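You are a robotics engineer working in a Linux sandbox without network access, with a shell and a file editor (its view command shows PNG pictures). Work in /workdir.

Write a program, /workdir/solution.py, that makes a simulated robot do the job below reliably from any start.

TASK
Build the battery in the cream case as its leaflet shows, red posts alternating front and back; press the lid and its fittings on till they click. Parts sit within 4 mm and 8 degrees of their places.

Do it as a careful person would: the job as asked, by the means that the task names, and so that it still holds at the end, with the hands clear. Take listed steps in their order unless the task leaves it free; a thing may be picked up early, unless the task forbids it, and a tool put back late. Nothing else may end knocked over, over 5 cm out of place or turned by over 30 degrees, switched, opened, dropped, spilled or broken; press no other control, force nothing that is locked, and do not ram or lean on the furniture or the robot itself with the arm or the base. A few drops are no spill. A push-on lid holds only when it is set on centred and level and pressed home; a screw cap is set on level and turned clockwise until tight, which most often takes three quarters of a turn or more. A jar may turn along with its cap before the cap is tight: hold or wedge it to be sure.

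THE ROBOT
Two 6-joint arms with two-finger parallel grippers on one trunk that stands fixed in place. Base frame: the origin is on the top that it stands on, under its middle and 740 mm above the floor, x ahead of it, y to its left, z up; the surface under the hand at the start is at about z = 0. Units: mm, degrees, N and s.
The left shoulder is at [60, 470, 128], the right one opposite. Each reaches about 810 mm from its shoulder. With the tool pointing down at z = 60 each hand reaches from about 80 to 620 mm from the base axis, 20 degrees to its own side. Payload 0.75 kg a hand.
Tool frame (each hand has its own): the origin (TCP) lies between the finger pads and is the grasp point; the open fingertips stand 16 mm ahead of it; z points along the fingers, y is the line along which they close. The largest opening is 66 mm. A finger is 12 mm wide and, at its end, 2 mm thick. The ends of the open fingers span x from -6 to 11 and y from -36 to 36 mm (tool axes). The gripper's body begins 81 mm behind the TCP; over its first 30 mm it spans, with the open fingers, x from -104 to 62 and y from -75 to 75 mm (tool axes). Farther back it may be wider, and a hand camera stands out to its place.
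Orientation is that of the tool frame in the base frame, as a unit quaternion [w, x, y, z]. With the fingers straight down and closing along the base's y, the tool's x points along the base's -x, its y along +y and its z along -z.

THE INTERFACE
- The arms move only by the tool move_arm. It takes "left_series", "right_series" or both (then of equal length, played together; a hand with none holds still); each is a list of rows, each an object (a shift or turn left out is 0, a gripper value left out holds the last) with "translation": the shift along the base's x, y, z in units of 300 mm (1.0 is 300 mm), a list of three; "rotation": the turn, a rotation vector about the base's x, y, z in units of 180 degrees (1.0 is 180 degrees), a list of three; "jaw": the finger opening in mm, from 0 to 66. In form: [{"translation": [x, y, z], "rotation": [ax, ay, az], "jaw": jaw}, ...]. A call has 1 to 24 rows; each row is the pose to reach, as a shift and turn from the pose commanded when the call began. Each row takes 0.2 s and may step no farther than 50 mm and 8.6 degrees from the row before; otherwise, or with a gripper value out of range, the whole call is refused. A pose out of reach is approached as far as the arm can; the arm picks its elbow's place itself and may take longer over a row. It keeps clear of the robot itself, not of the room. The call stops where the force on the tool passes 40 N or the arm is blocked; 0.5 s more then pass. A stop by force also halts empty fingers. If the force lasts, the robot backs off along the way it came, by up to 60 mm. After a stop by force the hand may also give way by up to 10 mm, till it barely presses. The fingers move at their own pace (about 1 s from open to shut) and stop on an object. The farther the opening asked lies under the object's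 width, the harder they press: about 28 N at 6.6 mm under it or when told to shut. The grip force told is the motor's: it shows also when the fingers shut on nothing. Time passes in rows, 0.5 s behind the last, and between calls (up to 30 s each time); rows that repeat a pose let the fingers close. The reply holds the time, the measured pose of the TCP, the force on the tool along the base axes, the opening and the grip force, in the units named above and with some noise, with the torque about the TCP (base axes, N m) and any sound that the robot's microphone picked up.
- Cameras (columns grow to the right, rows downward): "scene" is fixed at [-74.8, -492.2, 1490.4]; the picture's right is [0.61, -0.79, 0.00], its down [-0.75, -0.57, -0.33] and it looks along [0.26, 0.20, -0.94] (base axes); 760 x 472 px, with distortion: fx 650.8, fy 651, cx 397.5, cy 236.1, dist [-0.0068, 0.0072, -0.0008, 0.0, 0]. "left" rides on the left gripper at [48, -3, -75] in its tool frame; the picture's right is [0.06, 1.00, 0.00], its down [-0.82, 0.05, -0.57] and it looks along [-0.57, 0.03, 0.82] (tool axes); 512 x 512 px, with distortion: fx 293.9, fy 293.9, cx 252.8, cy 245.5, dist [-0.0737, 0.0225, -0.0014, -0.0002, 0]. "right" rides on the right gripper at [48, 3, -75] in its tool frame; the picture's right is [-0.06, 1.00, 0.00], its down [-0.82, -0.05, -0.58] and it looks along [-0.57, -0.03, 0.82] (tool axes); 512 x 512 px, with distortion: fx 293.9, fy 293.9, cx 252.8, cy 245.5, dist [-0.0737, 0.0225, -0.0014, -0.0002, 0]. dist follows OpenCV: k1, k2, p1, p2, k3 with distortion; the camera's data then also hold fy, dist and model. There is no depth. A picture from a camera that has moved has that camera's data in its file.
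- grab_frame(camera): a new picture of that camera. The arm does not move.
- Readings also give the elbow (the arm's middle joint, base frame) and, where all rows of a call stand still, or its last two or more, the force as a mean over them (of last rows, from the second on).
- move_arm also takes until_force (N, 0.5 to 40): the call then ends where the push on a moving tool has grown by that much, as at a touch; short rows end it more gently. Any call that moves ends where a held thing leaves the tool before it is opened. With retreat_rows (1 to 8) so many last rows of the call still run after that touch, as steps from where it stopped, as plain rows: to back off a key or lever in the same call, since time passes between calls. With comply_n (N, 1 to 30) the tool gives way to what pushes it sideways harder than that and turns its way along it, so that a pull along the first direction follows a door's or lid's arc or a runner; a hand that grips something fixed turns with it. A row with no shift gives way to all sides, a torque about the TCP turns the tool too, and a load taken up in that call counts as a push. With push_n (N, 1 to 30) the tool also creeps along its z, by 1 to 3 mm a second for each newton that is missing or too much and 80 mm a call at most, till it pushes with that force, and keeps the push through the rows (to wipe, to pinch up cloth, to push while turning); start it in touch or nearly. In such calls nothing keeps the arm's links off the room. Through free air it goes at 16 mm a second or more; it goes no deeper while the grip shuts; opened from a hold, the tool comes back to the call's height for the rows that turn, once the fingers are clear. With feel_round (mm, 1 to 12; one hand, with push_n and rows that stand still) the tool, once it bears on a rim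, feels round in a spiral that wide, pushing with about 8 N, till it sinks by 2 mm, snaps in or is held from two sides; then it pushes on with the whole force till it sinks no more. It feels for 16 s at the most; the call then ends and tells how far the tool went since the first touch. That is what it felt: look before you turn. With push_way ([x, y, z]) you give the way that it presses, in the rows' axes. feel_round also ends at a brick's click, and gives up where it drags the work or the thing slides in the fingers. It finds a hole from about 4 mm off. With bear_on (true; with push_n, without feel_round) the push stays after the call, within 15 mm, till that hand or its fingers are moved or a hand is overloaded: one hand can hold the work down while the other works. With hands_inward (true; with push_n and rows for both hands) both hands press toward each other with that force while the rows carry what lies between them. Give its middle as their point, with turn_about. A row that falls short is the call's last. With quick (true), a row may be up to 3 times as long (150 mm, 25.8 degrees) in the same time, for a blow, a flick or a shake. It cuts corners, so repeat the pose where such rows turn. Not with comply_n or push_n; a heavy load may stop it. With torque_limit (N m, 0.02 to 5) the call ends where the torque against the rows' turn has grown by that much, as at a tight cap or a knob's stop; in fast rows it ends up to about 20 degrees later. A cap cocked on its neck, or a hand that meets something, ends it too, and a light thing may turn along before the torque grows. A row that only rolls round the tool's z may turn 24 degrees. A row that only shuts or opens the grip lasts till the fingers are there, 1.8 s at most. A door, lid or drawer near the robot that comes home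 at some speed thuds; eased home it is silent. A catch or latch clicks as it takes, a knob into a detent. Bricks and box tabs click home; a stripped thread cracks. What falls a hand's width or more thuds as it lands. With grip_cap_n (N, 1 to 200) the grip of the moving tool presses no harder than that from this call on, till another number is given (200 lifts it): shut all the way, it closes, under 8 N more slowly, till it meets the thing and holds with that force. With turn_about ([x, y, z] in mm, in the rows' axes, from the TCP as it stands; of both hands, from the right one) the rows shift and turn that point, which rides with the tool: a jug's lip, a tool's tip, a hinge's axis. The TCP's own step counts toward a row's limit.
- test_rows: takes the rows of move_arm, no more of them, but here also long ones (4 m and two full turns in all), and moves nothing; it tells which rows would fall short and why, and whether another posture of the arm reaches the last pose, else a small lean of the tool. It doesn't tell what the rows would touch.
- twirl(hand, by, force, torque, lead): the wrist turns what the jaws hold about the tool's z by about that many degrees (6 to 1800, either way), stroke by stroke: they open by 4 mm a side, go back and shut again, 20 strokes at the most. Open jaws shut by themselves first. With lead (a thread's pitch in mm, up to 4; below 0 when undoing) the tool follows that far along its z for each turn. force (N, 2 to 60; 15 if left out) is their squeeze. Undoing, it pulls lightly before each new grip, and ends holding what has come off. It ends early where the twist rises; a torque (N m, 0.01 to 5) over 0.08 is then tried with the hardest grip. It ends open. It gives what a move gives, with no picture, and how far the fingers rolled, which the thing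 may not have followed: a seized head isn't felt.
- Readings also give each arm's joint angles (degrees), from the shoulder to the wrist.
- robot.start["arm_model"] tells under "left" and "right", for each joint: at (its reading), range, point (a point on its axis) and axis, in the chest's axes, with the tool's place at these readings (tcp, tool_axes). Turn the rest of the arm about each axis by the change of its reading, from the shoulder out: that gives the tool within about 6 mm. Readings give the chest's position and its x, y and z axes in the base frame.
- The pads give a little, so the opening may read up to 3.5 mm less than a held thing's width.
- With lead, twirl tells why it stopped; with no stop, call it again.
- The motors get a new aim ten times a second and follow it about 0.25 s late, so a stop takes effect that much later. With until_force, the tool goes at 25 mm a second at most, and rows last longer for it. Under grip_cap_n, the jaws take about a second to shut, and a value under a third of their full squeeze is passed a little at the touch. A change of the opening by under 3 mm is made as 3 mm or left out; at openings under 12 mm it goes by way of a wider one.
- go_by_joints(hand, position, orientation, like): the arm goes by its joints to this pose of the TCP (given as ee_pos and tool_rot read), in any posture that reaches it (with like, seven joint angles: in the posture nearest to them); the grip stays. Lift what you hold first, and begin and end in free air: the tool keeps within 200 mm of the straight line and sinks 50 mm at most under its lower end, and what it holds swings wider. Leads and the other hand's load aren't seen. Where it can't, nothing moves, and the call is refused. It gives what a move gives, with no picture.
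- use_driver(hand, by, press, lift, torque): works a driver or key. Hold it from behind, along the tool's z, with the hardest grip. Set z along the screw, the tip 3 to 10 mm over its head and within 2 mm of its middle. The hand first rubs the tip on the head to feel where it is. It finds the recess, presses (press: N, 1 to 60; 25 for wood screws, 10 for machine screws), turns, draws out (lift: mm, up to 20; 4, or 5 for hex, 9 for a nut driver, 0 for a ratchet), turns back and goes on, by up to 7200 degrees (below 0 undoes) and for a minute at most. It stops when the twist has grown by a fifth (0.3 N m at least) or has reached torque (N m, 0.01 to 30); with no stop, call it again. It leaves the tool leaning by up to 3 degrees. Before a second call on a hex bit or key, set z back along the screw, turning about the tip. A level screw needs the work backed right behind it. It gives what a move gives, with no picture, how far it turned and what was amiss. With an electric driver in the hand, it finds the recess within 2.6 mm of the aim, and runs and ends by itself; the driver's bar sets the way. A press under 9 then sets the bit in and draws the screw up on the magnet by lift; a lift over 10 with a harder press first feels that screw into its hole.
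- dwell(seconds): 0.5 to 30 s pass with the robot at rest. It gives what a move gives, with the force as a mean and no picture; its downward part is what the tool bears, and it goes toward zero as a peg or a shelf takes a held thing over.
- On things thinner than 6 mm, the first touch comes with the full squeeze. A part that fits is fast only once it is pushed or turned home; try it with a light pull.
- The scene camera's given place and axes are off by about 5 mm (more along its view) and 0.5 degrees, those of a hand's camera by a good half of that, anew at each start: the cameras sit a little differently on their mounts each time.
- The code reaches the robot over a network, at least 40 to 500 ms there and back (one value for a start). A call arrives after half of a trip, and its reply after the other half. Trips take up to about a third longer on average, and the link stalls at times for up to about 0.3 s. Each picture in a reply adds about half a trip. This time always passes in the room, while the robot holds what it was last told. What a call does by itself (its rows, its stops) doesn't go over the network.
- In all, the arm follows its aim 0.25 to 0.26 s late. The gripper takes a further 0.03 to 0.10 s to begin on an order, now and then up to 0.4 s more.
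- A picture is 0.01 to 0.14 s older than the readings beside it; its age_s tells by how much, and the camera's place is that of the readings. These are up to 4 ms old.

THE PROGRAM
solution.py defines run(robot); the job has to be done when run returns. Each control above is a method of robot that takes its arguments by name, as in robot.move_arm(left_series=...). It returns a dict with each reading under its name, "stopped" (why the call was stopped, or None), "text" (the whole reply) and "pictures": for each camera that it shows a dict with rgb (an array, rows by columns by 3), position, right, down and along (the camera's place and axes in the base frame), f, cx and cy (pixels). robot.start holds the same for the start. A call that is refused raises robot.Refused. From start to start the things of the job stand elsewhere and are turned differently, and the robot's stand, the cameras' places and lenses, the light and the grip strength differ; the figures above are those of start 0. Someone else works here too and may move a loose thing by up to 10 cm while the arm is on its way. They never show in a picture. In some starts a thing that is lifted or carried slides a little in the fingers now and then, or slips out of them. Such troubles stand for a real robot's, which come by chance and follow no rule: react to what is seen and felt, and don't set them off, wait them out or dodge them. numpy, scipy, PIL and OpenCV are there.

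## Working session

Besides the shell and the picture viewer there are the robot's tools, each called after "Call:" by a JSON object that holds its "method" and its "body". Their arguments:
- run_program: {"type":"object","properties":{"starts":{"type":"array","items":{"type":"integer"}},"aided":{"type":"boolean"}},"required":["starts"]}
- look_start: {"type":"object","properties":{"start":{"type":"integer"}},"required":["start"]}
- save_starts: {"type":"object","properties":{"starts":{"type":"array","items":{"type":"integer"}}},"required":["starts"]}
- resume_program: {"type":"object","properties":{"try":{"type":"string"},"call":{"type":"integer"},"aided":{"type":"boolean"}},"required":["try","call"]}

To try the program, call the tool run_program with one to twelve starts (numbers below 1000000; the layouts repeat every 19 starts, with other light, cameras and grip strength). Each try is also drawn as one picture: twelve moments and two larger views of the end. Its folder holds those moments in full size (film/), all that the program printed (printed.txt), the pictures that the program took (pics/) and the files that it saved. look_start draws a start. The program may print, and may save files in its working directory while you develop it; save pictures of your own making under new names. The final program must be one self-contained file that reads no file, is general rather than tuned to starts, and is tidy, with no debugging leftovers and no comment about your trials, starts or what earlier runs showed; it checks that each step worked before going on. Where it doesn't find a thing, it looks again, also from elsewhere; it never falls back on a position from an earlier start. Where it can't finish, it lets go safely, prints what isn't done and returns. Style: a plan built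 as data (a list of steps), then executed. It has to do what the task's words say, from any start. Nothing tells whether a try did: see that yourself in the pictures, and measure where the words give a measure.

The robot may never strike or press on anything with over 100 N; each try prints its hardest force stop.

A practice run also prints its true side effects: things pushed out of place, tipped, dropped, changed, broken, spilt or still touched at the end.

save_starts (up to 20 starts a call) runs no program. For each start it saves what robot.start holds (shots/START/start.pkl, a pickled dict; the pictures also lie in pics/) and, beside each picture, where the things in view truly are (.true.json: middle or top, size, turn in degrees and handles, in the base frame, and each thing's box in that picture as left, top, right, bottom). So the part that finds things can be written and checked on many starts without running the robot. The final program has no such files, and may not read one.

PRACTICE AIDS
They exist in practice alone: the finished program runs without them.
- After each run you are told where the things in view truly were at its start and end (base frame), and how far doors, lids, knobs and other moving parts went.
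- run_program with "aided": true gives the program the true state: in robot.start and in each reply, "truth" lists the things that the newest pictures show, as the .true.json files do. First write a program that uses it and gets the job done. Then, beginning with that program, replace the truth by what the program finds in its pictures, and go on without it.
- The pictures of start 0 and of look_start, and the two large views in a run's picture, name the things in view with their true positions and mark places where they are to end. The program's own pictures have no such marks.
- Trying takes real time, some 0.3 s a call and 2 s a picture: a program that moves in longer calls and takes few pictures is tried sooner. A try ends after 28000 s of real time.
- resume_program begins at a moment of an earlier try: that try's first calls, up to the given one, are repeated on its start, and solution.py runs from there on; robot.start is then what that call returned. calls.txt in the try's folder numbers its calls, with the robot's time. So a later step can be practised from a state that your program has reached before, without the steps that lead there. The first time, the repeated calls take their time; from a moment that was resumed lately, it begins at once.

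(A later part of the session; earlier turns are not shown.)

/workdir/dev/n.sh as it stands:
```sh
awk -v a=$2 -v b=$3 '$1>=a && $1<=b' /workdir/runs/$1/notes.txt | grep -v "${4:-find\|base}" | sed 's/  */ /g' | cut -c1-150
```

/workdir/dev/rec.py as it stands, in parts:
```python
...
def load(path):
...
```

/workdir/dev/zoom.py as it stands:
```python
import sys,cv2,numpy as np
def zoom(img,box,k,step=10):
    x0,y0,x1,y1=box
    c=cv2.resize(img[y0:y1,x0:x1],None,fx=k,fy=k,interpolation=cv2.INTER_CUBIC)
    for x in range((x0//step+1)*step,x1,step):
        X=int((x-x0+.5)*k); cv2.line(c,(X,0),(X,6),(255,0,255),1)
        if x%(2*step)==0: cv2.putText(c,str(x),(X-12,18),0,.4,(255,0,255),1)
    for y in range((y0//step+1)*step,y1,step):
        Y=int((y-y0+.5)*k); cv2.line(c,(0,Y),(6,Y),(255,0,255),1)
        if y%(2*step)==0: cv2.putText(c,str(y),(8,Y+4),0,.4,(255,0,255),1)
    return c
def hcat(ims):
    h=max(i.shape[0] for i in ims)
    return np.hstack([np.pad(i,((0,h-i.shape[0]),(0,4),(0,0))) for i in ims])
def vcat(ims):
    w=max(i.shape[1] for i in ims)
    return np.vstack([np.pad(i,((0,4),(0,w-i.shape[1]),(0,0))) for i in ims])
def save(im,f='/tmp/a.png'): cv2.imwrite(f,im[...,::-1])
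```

View /tmp/a.png

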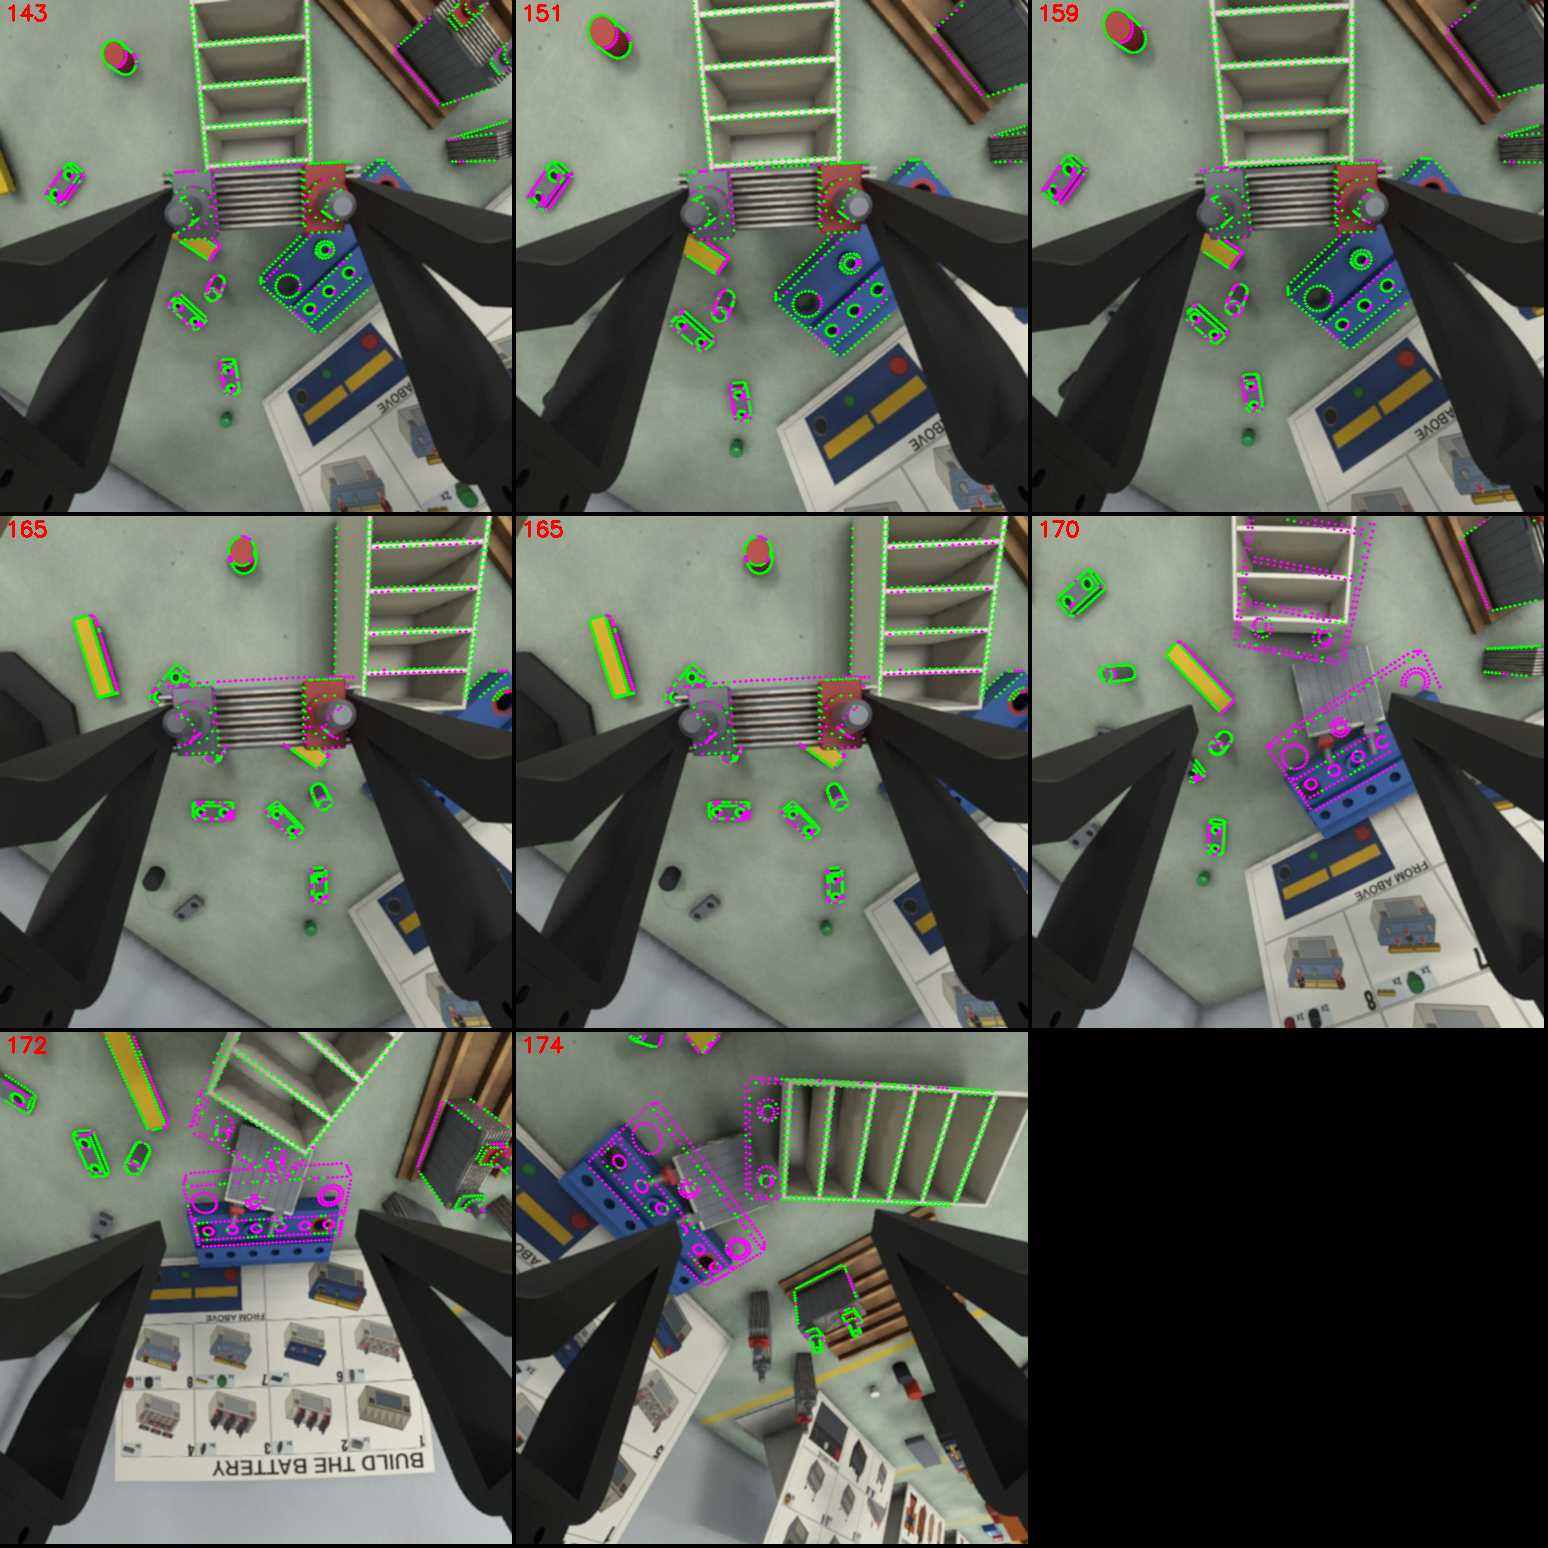

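```bash
cd /workdir/dev; cat f5.py m5.py; python3 f5.py 043_start78 142 170; python3 m5.py 043_start78 140 175 right pack
```

```text
from lab import *
L=load('/workdir/runs/'+sys.argv[1]+'/log.pkl'); a,b=int(sys.argv[2]),int(sys.argv[3]); h=sys.argv[4] if len(sys.argv)>4 else 'right'
off=int(os.environ.get('OFF',0))
for i,(n,k,r) in enumerate(L):
    i+=off
    if a<=i<b and 'time' in r and h+'_ee_pos' in r:
        rows=k.get(h+'_series',[]); c=[t for t in r.get('truth',[]) if 'case' in t['name']]
        print(i,n[:4],len(rows),(np.array(rows[-1]['translation'])*300).round(1) if rows else '',r[h+'_ee_pos'],np.delete(r[h+'_joint angles'],2),r[h+'_wrist_force'],r[h+'_width'],(r['stopped'] or '')[:16],r.get('heard',''),'OOR' if 'out of reach' in r['text'] else '')
"""m5.py RUN a b hand kind: calls with the truth of the nearest part"""
from lab import *
L=load('/workdir/runs/'+sys.argv[1]+'/log.pkl'); h=sys.argv[4]; off=int(os.environ.get('OFF',0)); p=np.zeros(3)
for i in range(int(sys.argv[2]),int(sys.argv[3])):
    n,k,r=L[i-off]; rows=k.get(h+'_series',[]); p=np.array(r.get(h+'_ee_pos',p))
    c=sorted([t for t in r.get('truth') or [] if sys.argv[5] in t['name']],key=lambda t:np.linalg.norm(t['centre']-p))[:1]
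    if h+'_ee_pos' in r: print(i,len(rows),p.round(),np.round(r[h+'_wrist_force']),r[h+'_width'],r[h+'_gripper_force'],(r['stopped'] or '')[8:17],r.get('heard',''),[{k:v for k,v in t.items() if k in ('centre','yaw','tilt')} for t in c])
142 move 8 [ 192.8 -159.9   -8.3] [331.3, -134.2, 234.3] [42.5 15.2 70.7 18.9 96.2 86. ] [10.5, 9.0, -1.1] 57.6   
144 move 3 [  1.2   2.1 -41.9] [329.6, -134.5, 193.8] [42.9 14.9 78.8 18.2 88.9 83.1] [9.1, 9.3, -1.6] 57.6   
146 move 12 [-0.3 -0.7 -1.6] [328.8, -135.5, 190.2] [42.9 14.5 80.  18.2 87.8 82.8] [2.5, 1.8, -5.7] 57.6   
148 move 12 [ 1.   1.  -1.4] [329.3, -136.1, 190.7] [42.5 14.5 80.  18.7 87.9 82.8] [-0.7, 0.4, -6.8] 57.6   
150 move 12 [-0.   0.7  0. ] [329.3, -135.1, 190.5] [42.6 14.5 80.  18.7 87.7 82.7] [4.3, 3.9, -4.1] 57.6   
152 move 12 [-0.4  0.3  0. ] [328.9, -134.4, 190.8] [42.7 14.5 80.  18.7 87.6 82.7] [4.9, 3.9, -2.9] 57.6   
154 move 12 [ 0.3 -1.1  0.1] [329.0, -135.6, 190.7] [42.6 14.5 80.  18.8 87.8 82.7] [3.8, 3.5, -5.1] 57.6   
156 move 12 [-0.4  0.5 -0.9] [329.6, -134.7, 189.7] [42.9 14.5 80.1 18.1 87.3 82.5] [8.2, 7.3, -2.6] 57.6   
158 move 12 [0.9 1.2 7.1] [329.3, -133.4, 195.7] [43.4 14.5 78.8 17.4 88.4 83. ] [7.6, 7.6, -2.7] 57.6   
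160 move 13 [  1.4   0.  -13.4] [330.2, -134.6, 191.9] [43.3 15.  78.8 17.2 88.6 83.3] [0.5, -1.1, -2.2] 57.6   
161 move 2 [  1.8   1.2 -12.5] [330.3, -133.3, 185.9] [43.3 15.9 78.7 17.4 88.7 83.3] [-4.5, -3.9, 3.9] 57.6   
162 move 1 [ 0.2  0.5 -4. ] [327.2, -129.9, 184.5] [43.8 16.2 78.6 17.8 88.7 83.3] [-8.9, -7.3, 5.6] 57.6   
163 move 5 [-5.1  2.6 59.8] [327.7, -129.8, 231.5] [43.8 16.4 69.3 17.7 97.7 86.8] [-9.1, -9.2, -9.2] 57.6   
164 move 6 [-78.1 -91.5   1. ] [249.9, -216.7, 233.4] [42.4 -6.8 98.5 17.2 91.9 83.3] [6.5, 6.0, -0.6] 57.6   
166 move 5 [82.3 85.5 -2.1] [329.6, -134.9, 235.7] [40.2 15.6 71.3 24.5 97.2 83.6] [-3.2, -3.5, -2.5] 0.0 stopped in row 5  
167 move 6 [0. 0. 0.] [329.6, -134.9, 235.7] [40.2 15.6 71.3 24.5 97.2 83.6] [0.8, 0.6, -0.8] 0.0   
168 go_b 0  [329.8, -134.9, 233.2] [40.2 15.8 71.4 24.4 97.2 83.5] [-0.3, -0.6, 2.6] 0.0   
169 move 3 [ 30.6 -15.8   6. ] [360.0, -152.3, 234.6] [ 40.7  20.   62.6  13.4 103.4  71.3] [-8.8, -7.8, -5.5] 66.0   
140 7 [135.  26. 232.] [ -0.   2. -10.] 57.6 32.8   [{'centre': [127.0, 34.0, 192.0], 'yaw': 139.0, 'tilt': 0}]
142 8 [ 331. -134.  234.] [10.  9. -1.] 57.6 33.3   [{'centre': [325.0, -127.0, 193.0], 'yaw': 136.0, 'tilt': 1}]
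144 3 [ 330. -134.  194.] [ 9.  9. -2.] 57.6 33.3   [{'centre': [324.0, -128.0, 152.0], 'yaw': 137.0, 'tilt': 1}]
146 12 [ 329. -136.  190.] [ 2.  2. -6.] 57.6 32.3   [{'centre': [323.0, -129.0, 149.0], 'yaw': 137.0, 'tilt': 1}]
148 12 [ 329. -136.  191.] [-1.  0. -7.] 57.6 33.2   [{'centre': [323.0, -129.0, 149.0], 'yaw': 136.0, 'tilt': 1}]
150 12 [ 329. -135.  190.] [ 4.  4. -4.] 57.6 32.8   [{'centre': [324.0, -128.0, 149.0], 'yaw': 136.0, 'tilt': 0}]
152 12 [ 329. -134.  191.] [ 5.  4. -3.] 57.6 33.0   [{'centre': [323.0, -127.0, 149.0], 'yaw': 136.0, 'tilt': 1}]
154 12 [ 329. -136.  191.] [ 4.  4. -5.] 57.6 32.7   [{'centre': [323.0, -129.0, 149.0], 'yaw': 136.0, 'tilt': 0}]
156 12 [ 330. -135.  190.] [ 8.  7. -3.] 57.6 32.9   [{'centre': [324.0, -128.0, 148.0], 'yaw': 137.0, 'tilt': 1}]
158 12 [ 329. -133.  196.] [ 8.  8. -3.] 57.6 33.1   [{'centre': [324.0, -127.0, 154.0], 'yaw': 137.0, 'tilt': 2}]
160 13 [ 330. -135.  192.] [ 0. -1. -2.] 57.6 32.6   [{'centre': [325.0, -129.0, 150.0], 'yaw': 137.0, 'tilt': 2}]
161 2 [ 330. -133.  186.] [-4. -4.  4.] 57.6 32.4   [{'centre': [325.0, -128.0, 144.0], 'yaw': 137.0, 'tilt': 3}]
162 1 [ 327. -130.  184.] [-9. -7.  6.] 57.6 33.3   [{'centre': [323.0, -125.0, 143.0], 'yaw': 137.0, 'tilt': 6}]
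163 5 [ 328. -130.  232.] [-9. -9. -9.] 57.6 33.0   [{'centre': [323.0, -126.0, 190.0], 'yaw': 137.0, 'tilt': 7}]
164 6 [ 250. -217.  233.] [ 6.  6. -1.] 57.6 32.7   [{'centre': [246.0, -212.0, 192.0], 'yaw': 137.0, 'tilt': 8}]
166 5 [ 330. -135.  236.] [-3. -4. -2.] 0.0 25.2 in row 5   [{'centre': [406.0, -123.0, 29.0], 'yaw': -19.0, 'tilt': 69}]
167 6 [ 330. -135.  236.] [ 1.  1. -1.] 0.0 24.5   [{'centre': [406.0, -123.0, 29.0], 'yaw': -19.0, 'tilt': 69}]
168 0 [ 330. -135.  233.] [-0. -1.  3.] 0.0 25.2   [{'centre': [406.0, -123.0, 29.0], 'yaw': -19.0, 'tilt': 69}]
169 3 [ 360. -152.  235.] [-9. -8. -6.] 66.0 0.0   [{'centre': [406.0, -123.0, 29.0], 'yaw': -19.0, 'tilt': 69}]
171 7 [ 297. -130.  240.] [5. 9. 4.] 66.0 0.1   [{'centre': [406.0, -123.0, 29.0], 'yaw': -19.0, 'tilt': 69}]
173 10 [ 330. -127.  242.] [-7. -8. -6.] 66.0 0.1   [{'centre': [406.0, -123.0, 29.0], 'yaw': -19.0, 'tilt': 69}]
```

```bash
cd /workdir/dev; ./n.sh 043_start78 250 830 "find\|held\|confirm\|see \|landing" | awk '{ if ($3=="base") { if (n++%4==0) print } else print }' | head -120; cat > m6.py <<'E'
"""m6.py RUN name: changes of the truth of a thing"""
from lab import *
L=load('/workdir/runs/'+sys.argv[1]+'/log.pkl'); last={}
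for i,(n,k,r) in enumerate(L):
    for t in r.get('truth') or []:
        if sys.argv[2] in t['name']:
            v=np.r_[t.get('centre',t.get('middle')),t.get('yaw',0),t.get('tilt',0)]
            if t['name'] not in last or abs(v-last[t['name']]).max()>1.5: print(i,t['name'],v); last[t['name']]=v
E
python3 m6.py 043_start78 case
```

```text
 250 414 direct [ 153.02 9.29 -0. 0.26 0.14 -119.86] 1.4 170
 270 443 base 0.88 177 [-7.54 -3.59 -0.09 0. -0.01 1.08]
 277 455 sunk 4.0 [-4.1, -4.0, -3.8]
 279 458 lowered 0.65 [ 6.53 -2.16 -3.45 -0.82 -1.83 0.9 ] [1.3, 2.2, 3.7] None
 283 464 base 0.64 142 [12.31 -0.56 0.03 0. 0.02 1.2 ]
 283 464 inspect 0.42 53 [-0.21 -0.14 -0.05 0.12 -0.12 0.24]
 283 464 STEP 1 pack in cell 3 cpu 82
 284 464 relay pack [468.65 60.81 0.83 -0.31 -0.19 -30.25] left 58 160 [ 136. -24. 0. -0. -0. -150.]
 312 505 direct [ 140.55 -18.25 0.21 0.03 0.06 -150.31] 0.1 180
 332 536 TROUBLE pack in cell 3 the case is not where it was
 357 567 stock: lost pack 0.3294151051131829 395
 357 567 direct [ 142.04 -20.39 0.41 -0.17 -0.02 -149.94] 0.3 170
 376 619 base 0.89 204 [ 0.77 0.57 0.67 -0. -0.03 0.08]
 384 632 base 0.89 218 [-0.09 0.24 0.08 -0. -0.04 -0.01]
 391 646 sunk 6.3 [-4.0, -6.4, -5.6]
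 393 648 lowered 0.69 [-0.22 0.05 -0.42 0.2 0.12 -0.21] [1.6, 1.1, 1.5] None
 397 653 base 0.90 322 [-0.16 -0.36 -0.11 0.01 -0.01 0.02]
 397 653 inspect 0.30 56 [ 0.5 -0. 0.17 -0.03 0.34 -0.1 ]
 400 660 inspect 0.37 84 [-0.22 -0.23 -0.48 0.12 -0.13 -0.57]
 400 660 STEP 2 pack in cell 5 cpu 124
 400 660 relay pack [273.84 257.76 0.1 0.15 -0.31 139.74] left 58 180 [136. 8. 0. 0. 0. 180.]
 421 689 direct [135.29 8.7 -0.16 0.27 0.02 179.88] 0.4 170
 442 720 base 0.88 242 [ 0.13 0.14 -0.02 0.01 -0.02 0. ]
 450 735 base 0.88 261 [ 0.09 -0.16 0.15 0.01 -0.01 0.02]
 451 736 sunk 6.5 [-2.8, -6.2, -4.8]
 453 739 lowered 0.69 [ 0.24 0.61 -0.67 0.29 -0.17 -0.32] [1.8, 0.5, 1.5] None
 457 744 inspect 0.36 56 [-0.31 -0.29 0.03 0.19 -0.09 -0.3 ]
 460 751 inspect 0.41 134 [ 0.41 -0.02 -0.1 0.08 0.28 1.5 ]
 460 751 STEP 3 pack in cell 2 cpu 127
 460 751 direct [ 338.43 -125.71 0.09 -0.07 -0. 144.4 ] 0.4 170
 479 776 base 0.81 97 [-0.1 -0.27 -0.19 -0.01 -0. -0.34]
 486 790 sunk 6.7 [-1.1, -3.7, -3.9]
 488 792 lowered 0.70 [ 0.69 3.59 0.88 0.78 -0.06 0.1 ] [1.9, 3.0, 0.5] None
 492 798 base 0.91 265 [-2.36 -4.51 -0.2 0. -0.01 -0.01]
 492 798 inspect 0.40 56 [ 0.02 0.07 -0.1 -0.07 0.02 0.59]
 495 804 inspect 0.43 84 [-0.14 -0.45 -0.62 0.23 -0.1 -0.39]
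 495 804 STEP 4 pack in cell 4 cpu 128
 498 804 relay pack [481.88 199.89 0.53 -0.06 -0.03 144.25] left 58 180 [136. 40. 0. 0. 0. 150.]
 525 840 direct [134.96 40.88 0.23 0.28 -0.04 150. ] 0.6 170
 548 877 base 0.83 159 [ 0.13 0.22 -0.06 0. -0.03 0.02]
 555 888 sunk 7.6 [-5.5, -11.7, -9.4]
 557 890 lowered 0.58 [ 0.54 -0.48 -0.25 0.03 -0. -0.07] [1.8, 4.3, 10.8] None
 561 896 base 0.90 296 [ 0.08 -0.14 -0.21 -0.01 0.02 -0.06]
 561 896 inspect 0.65 56 [ 0.4 -0.54 -0.61 0.31 0.25 -0.11]
 561 896 STEP 5 pack in cell 6 cpu 132
 562 896 relay pack [371.27 60.82 8.67 -0.08 0.01 -89.7 ] left 58 170 [136. 40. 0. 0. 0. 150.]
 586 932 direct [136.59 40.64 -0.29 0. 0.02 150.06] 0.6 170
 611 975 base 0.91 152 [ 0.16 0.07 0.05 -0. -0. 0.02]
 614 980 sunk 6.9 [-2.4, -9.8, -7.1]
 616 983 lowered 0.62 [ 0.1 1.06 -0.23 0.13 -0.03 -0.17] [0.1, 1.9, 2.3] None
 620 988 inspect 0.42 56 [-0.07 -0.18 -0.26 0.04 -0.06 -1.05]
 623 996 inspect 0.40 109 [ 0.1 0.19 -0.65 -0.19 0.1 -0.15]
 623 996 STEP 6 link from cell 1 to 2 cpu 135
 623 996 direct [ 171.84 -277.42 -0.26 0.11 -0.01 89.43] 0.3 170
 637 1013 base 0.46 138 [-0.53 -1.13 0.12 0.01 -0. -0.3 ]
 644 1025 sunk 6.0 [-2.5, -5.5, 0.2]
 646 1026 lowered 0.76 [ 0.35 0.87 -0.23 -0.09 0.02 0.22] [0.7, 1.0, 4.0] None
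 650 1032 base 0.67 191 [-0.12 0.13 0.54 -0.02 0.07 0.19]
 650 1032 inspect 0.69 88 [ 0.5 1.77 0.03 -0.11 0.02 0.39]
 650 1032 STEP 7 link from cell 3 to 4 cpu 136
 650 1032 direct [ 301.47 -351.17 -0.04 -0.03 0.06 44.77] 0.1 180
 670 1062 base 0.68 144 [-0.33 -0.02 0.14 -0.02 0.03 -0.04]
 675 1066 sunk 1.8 [-1.8, -3.9, -0.9]
 676 1068 sunk 3.5 [1.3, 1.1, 6.3]
 678 1069 lowered 0.71 [-1. -3.05 11.38 -1.22 -0.2 0.05] [0.8, -1.7, 18.2] None
 680 1070 lowered 0.74 [ 0.17 0.4 2.05 -0.45 -0.13 -0.06] [0.1, -0.7, 3.1] None
 684 1076 inspect 0.83 73 [-0.06 2.09 -0.45 -0.12 -0. 0.79]
 684 1076 STEP 8 link from cell 5 to 6 cpu 137
 684 1076 direct [ 376.22 -486.04 -0.25 0.19 0.23 88.7 ] 0.4 180
 703 1103 base 0.90 147 [-0.02 -0.21 -0.57 0.01 0.07 0.11]
 710 1115 sunk 4.5 [-1.8, -4.0, 1.1]
 712 1117 lowered 0.72 [ 1.44 -1.54 -1.54 -0.22 -0.06 -0.26] [-0.3, -0.3, 3.5] None
 716 1122 base 0.76 161 [-0.41 -0.32 -0.44 -0.01 0.04 0.03]
 716 1122 inspect 0.76 72 [ 0.42 0.55 -0.6 -0.11 0.17 -0.67]
 716 1122 STEP 9 link from cell 2 to 3 cpu 139
 716 1122 direct [ 370.33 -300.36 0.02 0.16 -0.29 176.71] 0.2 180
 739 1157 base 0.66 125 [-0.19 -0.46 -0.31 -0.02 -0.01 -0.03]
 740 1159 sunk -1.5 [-3.2, -7.4, 5.8]
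 741 1160 sunk -1.1 [-2.8, -5.1, 7.9]
 751 1175 base 0.65 126 [-0.1 0.05 -0.4 -0.03 -0.01 0.08]
 752 1177 sunk 4.7 [-3.4, -5.6, -1.2]
 754 1178 lowered 0.82 [ 0.52 0.46 1.67 0.21 -0.1 -0.05] [2.5, 2.7, 5.8] None
 758 1184 inspect 0.33 91 [-0.82 0.27 -0.11 -0.06 -0.04 0.04]
 761 1191 inspect 0.38 196 [-0.33 -0.43 0.56 -0.02 -0.02 -0.31]
 761 1191 STEP 10 link from cell 4 to 5 cpu 140
 761 1191 direct [ 469.27 -334.54 -0.21 0.22 0.31 139.51] 0.1 180
 781 1216 base 0.62 103 [ 0.14 0.08 -0.05 -0.01 0.01 -0.08]
 786 1225 sunk -0.9 [-2.0, -3.9, 1.9]
 787 1226 sunk 5.1 [-2.0, -6.5, -1.0]
 789 1228 lowered 0.61 [-0.09 0.95 2.37 -0.3 -0.12 -0.23] [-0.3, -0.3, 3.8] None
 791 1229 lowered 0.63 [-0.17 0.63 2.15 -0.25 -0.13 -0.03] [-4.8, -10.0, 0.7] None
 795 1234 inspect 0.61 104 [ 0.57 1. 0.74 -0.21 -0.03 0.04]
 795 1234 STEP 11 pillar on cell 1 cpu 141
 795 1234 direct [ 254.78 -291.07 0.38 -0.09 0.05 0. ] 0.0 180
 809 1254 base 0.75 138 [-0.31 0.16 0.28 -0.01 0.04 -0.39]
 816 1266 sunk 6.3 [-3.9, -5.8, -0.6]
 818 1267 lowered 0.58 [-0.37 0.43 -1.21 -0.02 -0.06 -0.05] [0.7, 2.4, 3.6] None
 822 1273 base 0.83 115 [-0.19 0.24 0.32 -0.02 0.03 -0.06]
 822 1273 inspect 0.32 77 [-1.06 -0.16 0.11 0.17 -0.38 -0. ]
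 825 1280 inspect 0.23 130 [-0.09 -0.43 0.18 0.03 0.15 0. ]
 825 1280 TROUBLE pillar on cell 1 the pillar does not sit home
0 empty battery case [274. -79.  46. 137.   0.]
166 empty battery case [247. -75.  46. 145.   0.]
212 empty battery case [253. -73.  46. 144.   0.]
267 empty battery case [255. -77.  46. 146.   0.]
278 empty battery case [246. -70.  46. 147.   0.]
305 empty battery case [240. -80.  54. 147.  12.]
306 empty battery case [269. -46.  50. 146.   6.]
307 empty battery case [271. -45.  50. 146.   4.]
455 empty battery case [269. -46.  50. 146.   6.]
487 empty battery case [270. -45.  50. 145.   4.]
618 empty battery case [268. -47.  50. 145.   6.]
677 empty battery case [270. -46.  50. 145.   5.]
756 empty battery case [268. -47.  50. 145.   6.]
```

```bash
cd /workdir/dev; cat parts/p2* | sed -n 1,400p
```

```text
# ---------------------------------------------------------------- shapes, as solids and as edges to be seen

ANY = np.zeros(3)
BRIGHT = np.array([.577, .577, .577])
RED = np.array([.816, -.408, -.408])
GREEN = np.array([-.408, .816, -.408])
BLUE = np.array([-.707, 0, .707])


class Shape:
    """Boxes and upright cylinders, with edge points: place, tangent, outward, colour inside less outside.
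    The tint is that colour step along the silhouette; level edges are rounded with a radius."""

    def __init__(self, tint=ANY, radius=0.):
        self.tint, self.radius = tint, radius
        self.boxes, self.cylinders, self.flanks, self.edges = [], [], [], []

    def edge(self, points, tangent, outward, hue):
        self.edges.append(np.hstack(np.broadcast_arrays(points, tangent, outward, hue)))

    def line(self, a, b, outward, gap, hue=ANY):
        a, b = np.array(a, float), np.array(b, float)
        length = np.linalg.norm(b - a)
        share = np.linspace(0, 1, max(int(length / gap), 2) + 2)[1:-1, None]
        self.edge(a + share * (b - a), (b - a) / length, outward, hue)

    def frame(self, x0, x1, y0, y1, z, gap, hue=ANY):
        for x, y, side in ((x0, y0, -1), (x1, y1, 1)):
            self.line((x0, y, z), (x1, y, z), (0, side, 0), gap, hue)
            self.line((x, y0, z), (x, y1, z), (side, 0, 0), gap, hue)

    def ring(self, x, y, z, r, count, hue=ANY):
        a = (np.arange(count) + .5) * 2 * np.pi / count
        outward = np.c_[np.cos(a), np.sin(a), 0 * a]
        self.edge(outward * r + (x, y, z), np.c_[-np.sin(a), np.cos(a), 0 * a], outward, hue)

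    def box(self, x0, x1, y0, y1, z0, z1, gap=None, top=ANY, foot=True):
        self.boxes.append(((x0, y0, z0), (x1, y1, z1)))
        if gap:
            self.frame(x0, x1, y0, y1, z1, gap, top)
            if foot:
                self.frame(x0, x1, y0, y1, z0, gap)
            for x in (x0, x1):
                for y in (y0, y1):
                    self.line((x, y, z0), (x, y, z1), (x - (x0 + x1) / 2, y - (y0 + y1) / 2, 0), gap)

    def cylinder(self, x, y, r, z0, z1, count=0, top=True, foot=False):
        self.cylinders.append((x, y, r, z0, z1))
        if count:
            self.flanks.append((x, y, r, z0, z1, max(2, int(count * (z1 - z0) / (7 * r)))))
            for z, shown in ((z0, foot), (z1, top)):
                if shown:
                    self.ring(x, y, z, r, count)

    def distance(self, points):
        """How far each point lies outside the solids; below 0 within."""
        gaps = []
        if self.boxes:
            B = np.array(self.boxes, float)
            gaps.append(np.maximum(B[:, 0] - points[:, None], points[:, None] - B[:, 1]))
        if self.cylinders:
            C, z = np.array(self.cylinders, float), points[:, 2:]
            side = np.linalg.norm(points[:, None, :2] - C[:, :2], axis=2) - C[:, 2]
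            gaps.append(np.stack([side, np.maximum(C[:, 3] - z, z - C[:, 4]), side * 0 - 1e3], 2))
        gaps = np.concatenate(gaps, 1)
        return (np.linalg.norm(gaps.clip(0), axis=2) + gaps.max(2).clip(None, 0)).min(1)

    def edge_points(self, eye):
        rows = list(self.edges)
        for x, y, r, z0, z1, count in self.flanks:
            distance = np.hypot(eye[0] - x, eye[1] - y)
            if distance > 1.5 * r:
                for a in np.arctan2(eye[1] - y, eye[0] - x) + np.arccos(r / distance) * np.array([-1, 1]):
                    row = np.tile([x + r * np.cos(a), y + r * np.sin(a), 0, 0, 0, 1, np.cos(a), np.sin(a), 0, 0, 0, 0], (count, 1))
                    row[:, 2] = np.linspace(z0, z1, count + 2)[1:-1]
                    rows.append(row)
        return np.vstack(rows)

    def hides(self, eye, points, grow=-.2, reach=1.):
        """Whether a solid lies on the ray from the eye to each point (farther, with a reach over 1)."""
        D = points - eye
        D = np.where(abs(D) < 1e-9, 1e-9, D)
        hidden = np.zeros(len(points), bool)
        if self.boxes:
            B = np.array(self.boxes, float)
            a, b = (B[:, 0] - grow - eye) / D[:, None], (B[:, 1] + grow - eye) / D[:, None]
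            enter, leave = np.minimum(a, b).max(2), np.maximum(a, b).min(2)
            hidden |= ((enter < leave) & (enter < reach) & (leave > 0)).any(1)
        if self.cylinders:
            C = np.array(self.cylinders, float)
            e = eye[:2] - C[:, :2]
            A, B = (D[:, :2] ** 2).sum(1)[:, None], D[:, :2] @ e.T
            square = B * B - A * ((e * e).sum(1) - (C[:, 2] + grow) ** 2)
            root = np.sqrt(np.maximum(square, 0))
            a, b = (C[:, 3] - grow - eye[2]) / D[:, 2:], (C[:, 4] + grow - eye[2]) / D[:, 2:]
            enter = np.maximum((-B - root) / A, np.minimum(a, b))
            leave = np.minimum((root - B) / A, np.maximum(a, b))
            hidden |= ((square > 0) & (enter < leave) & (enter < reach) & (leave > 0)).any(1)
        return hidden


# A finger in sections along the tool's z: z, x from, x to, and its inner and outer y beyond half the opening.
FINGER = [(16, -3, 8.5, 0, 2), (0, -9, 14, 1.5, 11), (-20, -17, 20, 3.5, 19), (-45, -26, 30, 6, 26), (-62, -26, 30, 7, 26)]


class View:
    """A picture with its lens and the camera's true pose."""

    def __init__(self, picture, T):
        self.T, self.q, self.hand, self.labels = T, None, None, None
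        self.rgb = picture['rgb']
        self.size = np.array(self.rgb.shape[1::-1])
        self.focal = np.array([picture['f'], picture.get('fy', picture['f'])])
        self.centre = np.array([picture['cx'], picture['cy']])
        self.lens = np.array(picture['dist'], float)
        self.masked = np.zeros(self.rgb.shape[:2], np.uint8)

    def project(self, points):
        """Pixels of points given in the camera's frame."""
        z = np.maximum(points[..., 2], 1.)
        x, y = points[..., 0] / z, points[..., 1] / z
        r = np.minimum(x * x + y * y, 4)
        k1, k2, p1, p2, k3 = self.lens
        gain = 1 + r * (k1 + r * (k2 + r * k3))
        return self.centre + self.focal * np.stack([x * gain + 2 * p1 * x * y + p2 * (r + 2 * x * x),
                                                    y * gain + p1 * (r + 2 * y * y) + 2 * p2 * x * y], -1)

    def pixels(self, points):
        return self.project(apply(inv(self.T), points))

    def rays(self, pixels):
        K = np.array([[self.focal[0], 0, self.centre[0]], [0, self.focal[1], self.centre[1]], [0, 0, 1]])
        flat = cv2.undistortPoints(np.array(pixels, float).reshape(-1, 1, 2), K, self.lens).reshape(-1, 2)
        return np.c_[flat, np.ones(len(flat))] @ self.T[:3, :3].T

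    def on_level(self, pixels, z):
        rays = self.rays(pixels)
        return self.T[:3, 3] + rays * (z - self.T[2, 3]) / np.minimum(rays[:, 2:], -.05)

    def shows(self, pixels):
        u, v = np.moveaxis(np.clip(np.round(pixels), 0, self.size - 1).astype(int), -1, 0)
        return (pixels > 3).all(-1) & (pixels < self.size - 4).all(-1) & (self.masked[v, u] == 0)

    def mask_fingers(self, eye, width, margin):
        for side in (-1, 1):
            for pair in zip(FINGER, FINGER[1:]):
                corners = [(x, side * (width / 2 + y), z) for z, x0, x1, y0, y1 in pair for x in (x0, x1) for y in (y0, y1)]
                corners = apply(inv(eye), corners)
                pixels = self.project(corners) if corners[:, 2].min() > 25 else self.centre + .9 * self.focal * corners[:, :2] / np.maximum(corners[:, 2:], 3)
                cv2.fillConvexPoly(self.masked, cv2.convexHull(np.round(pixels).astype(np.int32)), 1)
        self.masked = cv2.dilate(self.masked, cv2.getStructuringElement(cv2.MORPH_ELLIPSE, (2 * margin + 1,) * 2))


def sample(image, pixels):
    grid = pixels.reshape(len(pixels), -1, 2).astype(np.float32)
    found = cv2.remap(image, grid[..., 0], grid[..., 1], cv2.INTER_LINEAR, borderMode=cv2.BORDER_REPLICATE)
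    return found.reshape(pixels.shape[:-1] + image.shape[2:]).astype(np.float32)


# ---------------------------------------------------------------- fitting a shape to pictures

def outline(view, shape, T, others=()):
    """The edge points that the view should show: places, pixels, outward normals and colour steps."""
    seen = inv(view.T) @ T
    eye = inv(seen)[:3, 3]
    rows = shape.edge_points(eye)
    points = apply(seen, rows[:, :3])
    rows = rows[(points[:, 2] > 20) & view.shows(view.project(points))]
    rows = rows[~shape.hides(eye, rows[:, :3])]
    for other, where in others:
        relative = inv(where) @ T
        rows = rows[~other.hides(apply(relative, eye), apply(relative, rows[:, :3]), grow=.7)]
    ray = rows[:, :3] - eye
    across = np.cross(ray / np.linalg.norm(ray, axis=1, keepdims=True), rows[:, 3:6])
    length = np.linalg.norm(across, axis=1)
    rows, across = rows[length > .2], (across / (length[:, None] + 1e-9))[length > .2]
    places, hues = rows[:, :3], rows[:, 9:]
    across *= np.where((across * rows[:, 6:9]).sum(1) < 0, -1, 1)[:, None]
    before, behind = (shape.hides(eye, places + step * across, grow=0, reach=9.) for step in (.4, -.4))
    rim = (before != behind) & ~hues.any(1)
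    hues = np.where(rim[:, None], shape.tint, hues)
    across[rim & before] *= -1
    places = places + across * (shape.radius * rim * (1 - np.hypot(*across[:, :2].T) - abs(across[:, 2])))[:, None]
    pixels = view.project(apply(seen, places))
    along = view.project(apply(seen, places + .1 * rows[:, 3:6])) - pixels
    normals = np.c_[along[:, 1], -along[:, 0]] / (np.linalg.norm(along, axis=1, keepdims=True) + 1e-12)
    normals *= np.sign(((view.project(apply(seen, places + .1 * across)) - pixels) * normals).sum(1))[:, None]
    return places, pixels, normals, hues


def nearest_steps(view, pixels, normals, hues, width):
    """For each edge point, how far along its normal the picture has a fitting step, and how clear that is."""
    offsets = np.arange(-int(2 * width) - 2, int(2 * width) + 2.1, .5)
    grid = pixels[:, None] + offsets[:, None] * normals[:, None]
    along = np.c_[-normals[:, 1], normals[:, 0]][:, None]
    colours = cv2.GaussianBlur(sum(sample(view.rgb, grid + k * along) for k in (-1, 0, 1)) / 3, (7, 1), 1.2)
    steps = (colours[:, :-4] - colours[:, 4:]) / 2
    strength = np.where(hues.any(1)[:, None], (steps * hues[:, None]).sum(2), np.linalg.norm(steps, axis=2))
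    a, b, c = strength[:, :-2], strength[:, 1:-1], strength[:, 2:]
    contrast = np.maximum(b, 0) / (colours[:, 3:-3].mean(2) + 30)
    merit = ((b >= a) & (b > c) & (contrast > .012)) * contrast / (contrast + .05) * np.exp(-.5 * (offsets[3:-3] / width) ** 2)
    best = np.arange(len(merit)), merit.argmax(1)
    a, b, c, contrast = a[best], b[best], c[best], contrast[best]
    return (offsets[3:-3][best[1]] + .25 * (a - c) / np.minimum(a - 2 * b + c, -1e-6),
            (merit[best] > 0) * contrast / (contrast + .03))


class Fit:
    def __init__(self, T, covariance, score, count):
        self.T, self.covariance, self.score, self.count = T, covariance, score, count
        self.evidence = (score - .35) * count


def refine(views, shape, guess, doubt, others=(), start=None, widths=(3, 2, 1.5, 1, 1)):
    """Draws the shape onto the edges of the pictures. The score is the share of its edges that were found."""
    T, firm = guess if start is None else start, np.linalg.inv(doubt)
    for width in widths:
        found = []
        for view in views:
            places, pixels, normals, hues = outline(view, shape, T, others)
            if len(places):
                seen = inv(view.T) @ T
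                slope = np.stack([((view.project(apply(seen, places + .01 * axis)) - pixels) * normals).sum(1) / .01
                                  for axis in np.eye(3)], 1)
                found.append(np.column_stack([slope, np.cross(places, slope), *nearest_steps(view, pixels, normals, hues, width)]))
        if sum(map(len, found)) < 8:
            return Fit(guess, doubt, 0, 0)
        found = np.vstack(found)
        J, offset, clear = found[:, :6], found[:, 6], found[:, 7]
        step, pull = np.zeros(6), firm @ untwist(inv(guess) @ T)
        for _ in range(3):
            weight = clear / (1 + ((offset - J @ step) / (.6 * width)) ** 2) ** 2
            H = J.T @ (weight[:, None] * J) + firm
            step = np.linalg.solve(H, J.T @ (weight * offset) - pull)
        T = T @ twist(step)
    return Fit(T, np.linalg.inv(H), (clear * (abs(offset - J @ step) < 1)).mean(), len(found))


def search(views, shape, guess, doubt, others=(), tries=1200, seed=0):
    """Tries many poses around a guess, coarse to fine, and gives the one whose edges lie best."""
    rng, edges = np.random.default_rng(seed), []
    for view in views:
        places, _, normals, hues = outline(view, shape, guess, others)
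        chosen = rng.permutation(len(places))[:int(140 / len(views) ** .6)]
        if len(chosen) >= 8:
            edges.append((view, places[chosen], normals[chosen].astype(np.float32), hues[chosen].astype(np.float32)))
    root, middle, scatter, best = np.linalg.cholesky(doubt), np.zeros(6), np.eye(6), np.zeros((1, 6))
    for blur in (3, 2, 1.5, 1) if edges else ():
        draws = middle + rng.standard_normal((tries, 6)) @ scatter.T
        draws[0] = middle
        moves, steps = draws @ root.T, []
        turns = Rotation.from_rotvec(moves[:, 3:]).as_matrix().transpose(0, 2, 1)
        for view, places, normals, hues in edges:
            image = cv2.GaussianBlur(view.rgb.astype(np.float32), (0, 0), blur)
            scale = blur / 8 / (image @ np.full((3, 1), 1 / 3, np.float32) + 30)
            pixels = view.project(apply(inv(view.T) @ guess, places @ turns + moves[:, None, :3]).astype(np.float32))
            du, dv = (sample(cv2.Sobel(image, -1, *order) * scale, pixels) for order in ((1, 0), (0, 1)))
            inward = -du * normals[:, :1] - dv * normals[:, 1:]
            askew = np.linalg.norm(dv * normals[:, :1] - du * normals[:, 1:], axis=2)
            steps.append(np.where(hues.any(1), (inward * hues).sum(2) - .3 * askew, np.linalg.norm(inward, axis=2) - askew).clip(0))
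        steps = np.hstack(steps)
        best = draws[np.argsort(.004 * (draws ** 2).sum(1) - (steps / (steps + .06)).mean(1))[:15]]
        middle = best[:3].mean(0)
        scatter = np.linalg.cholesky(.04 * (best - middle).T @ (best - middle) + .03 * scatter @ scatter.T + 1e-6 * np.eye(6))
    return guess @ twist(root @ best[0])


def locate(views, shape, guess, doubt, others=(), good=.6, searches=2, widths=(3, 2, 1.5, 1, 1)):
    """Refines a guess and, while that fits badly, searches around it."""
    best = refine(views, shape, guess, doubt, others, widths=widths)
    for seed in range(searches):
        if best.score >= good:
            break
        start = search(views[-4:], shape, guess, doubt, others, seed=seed)
        best = max(best, refine(views, shape, guess, doubt, others, start), key=lambda fit: fit.score)
    return best
```

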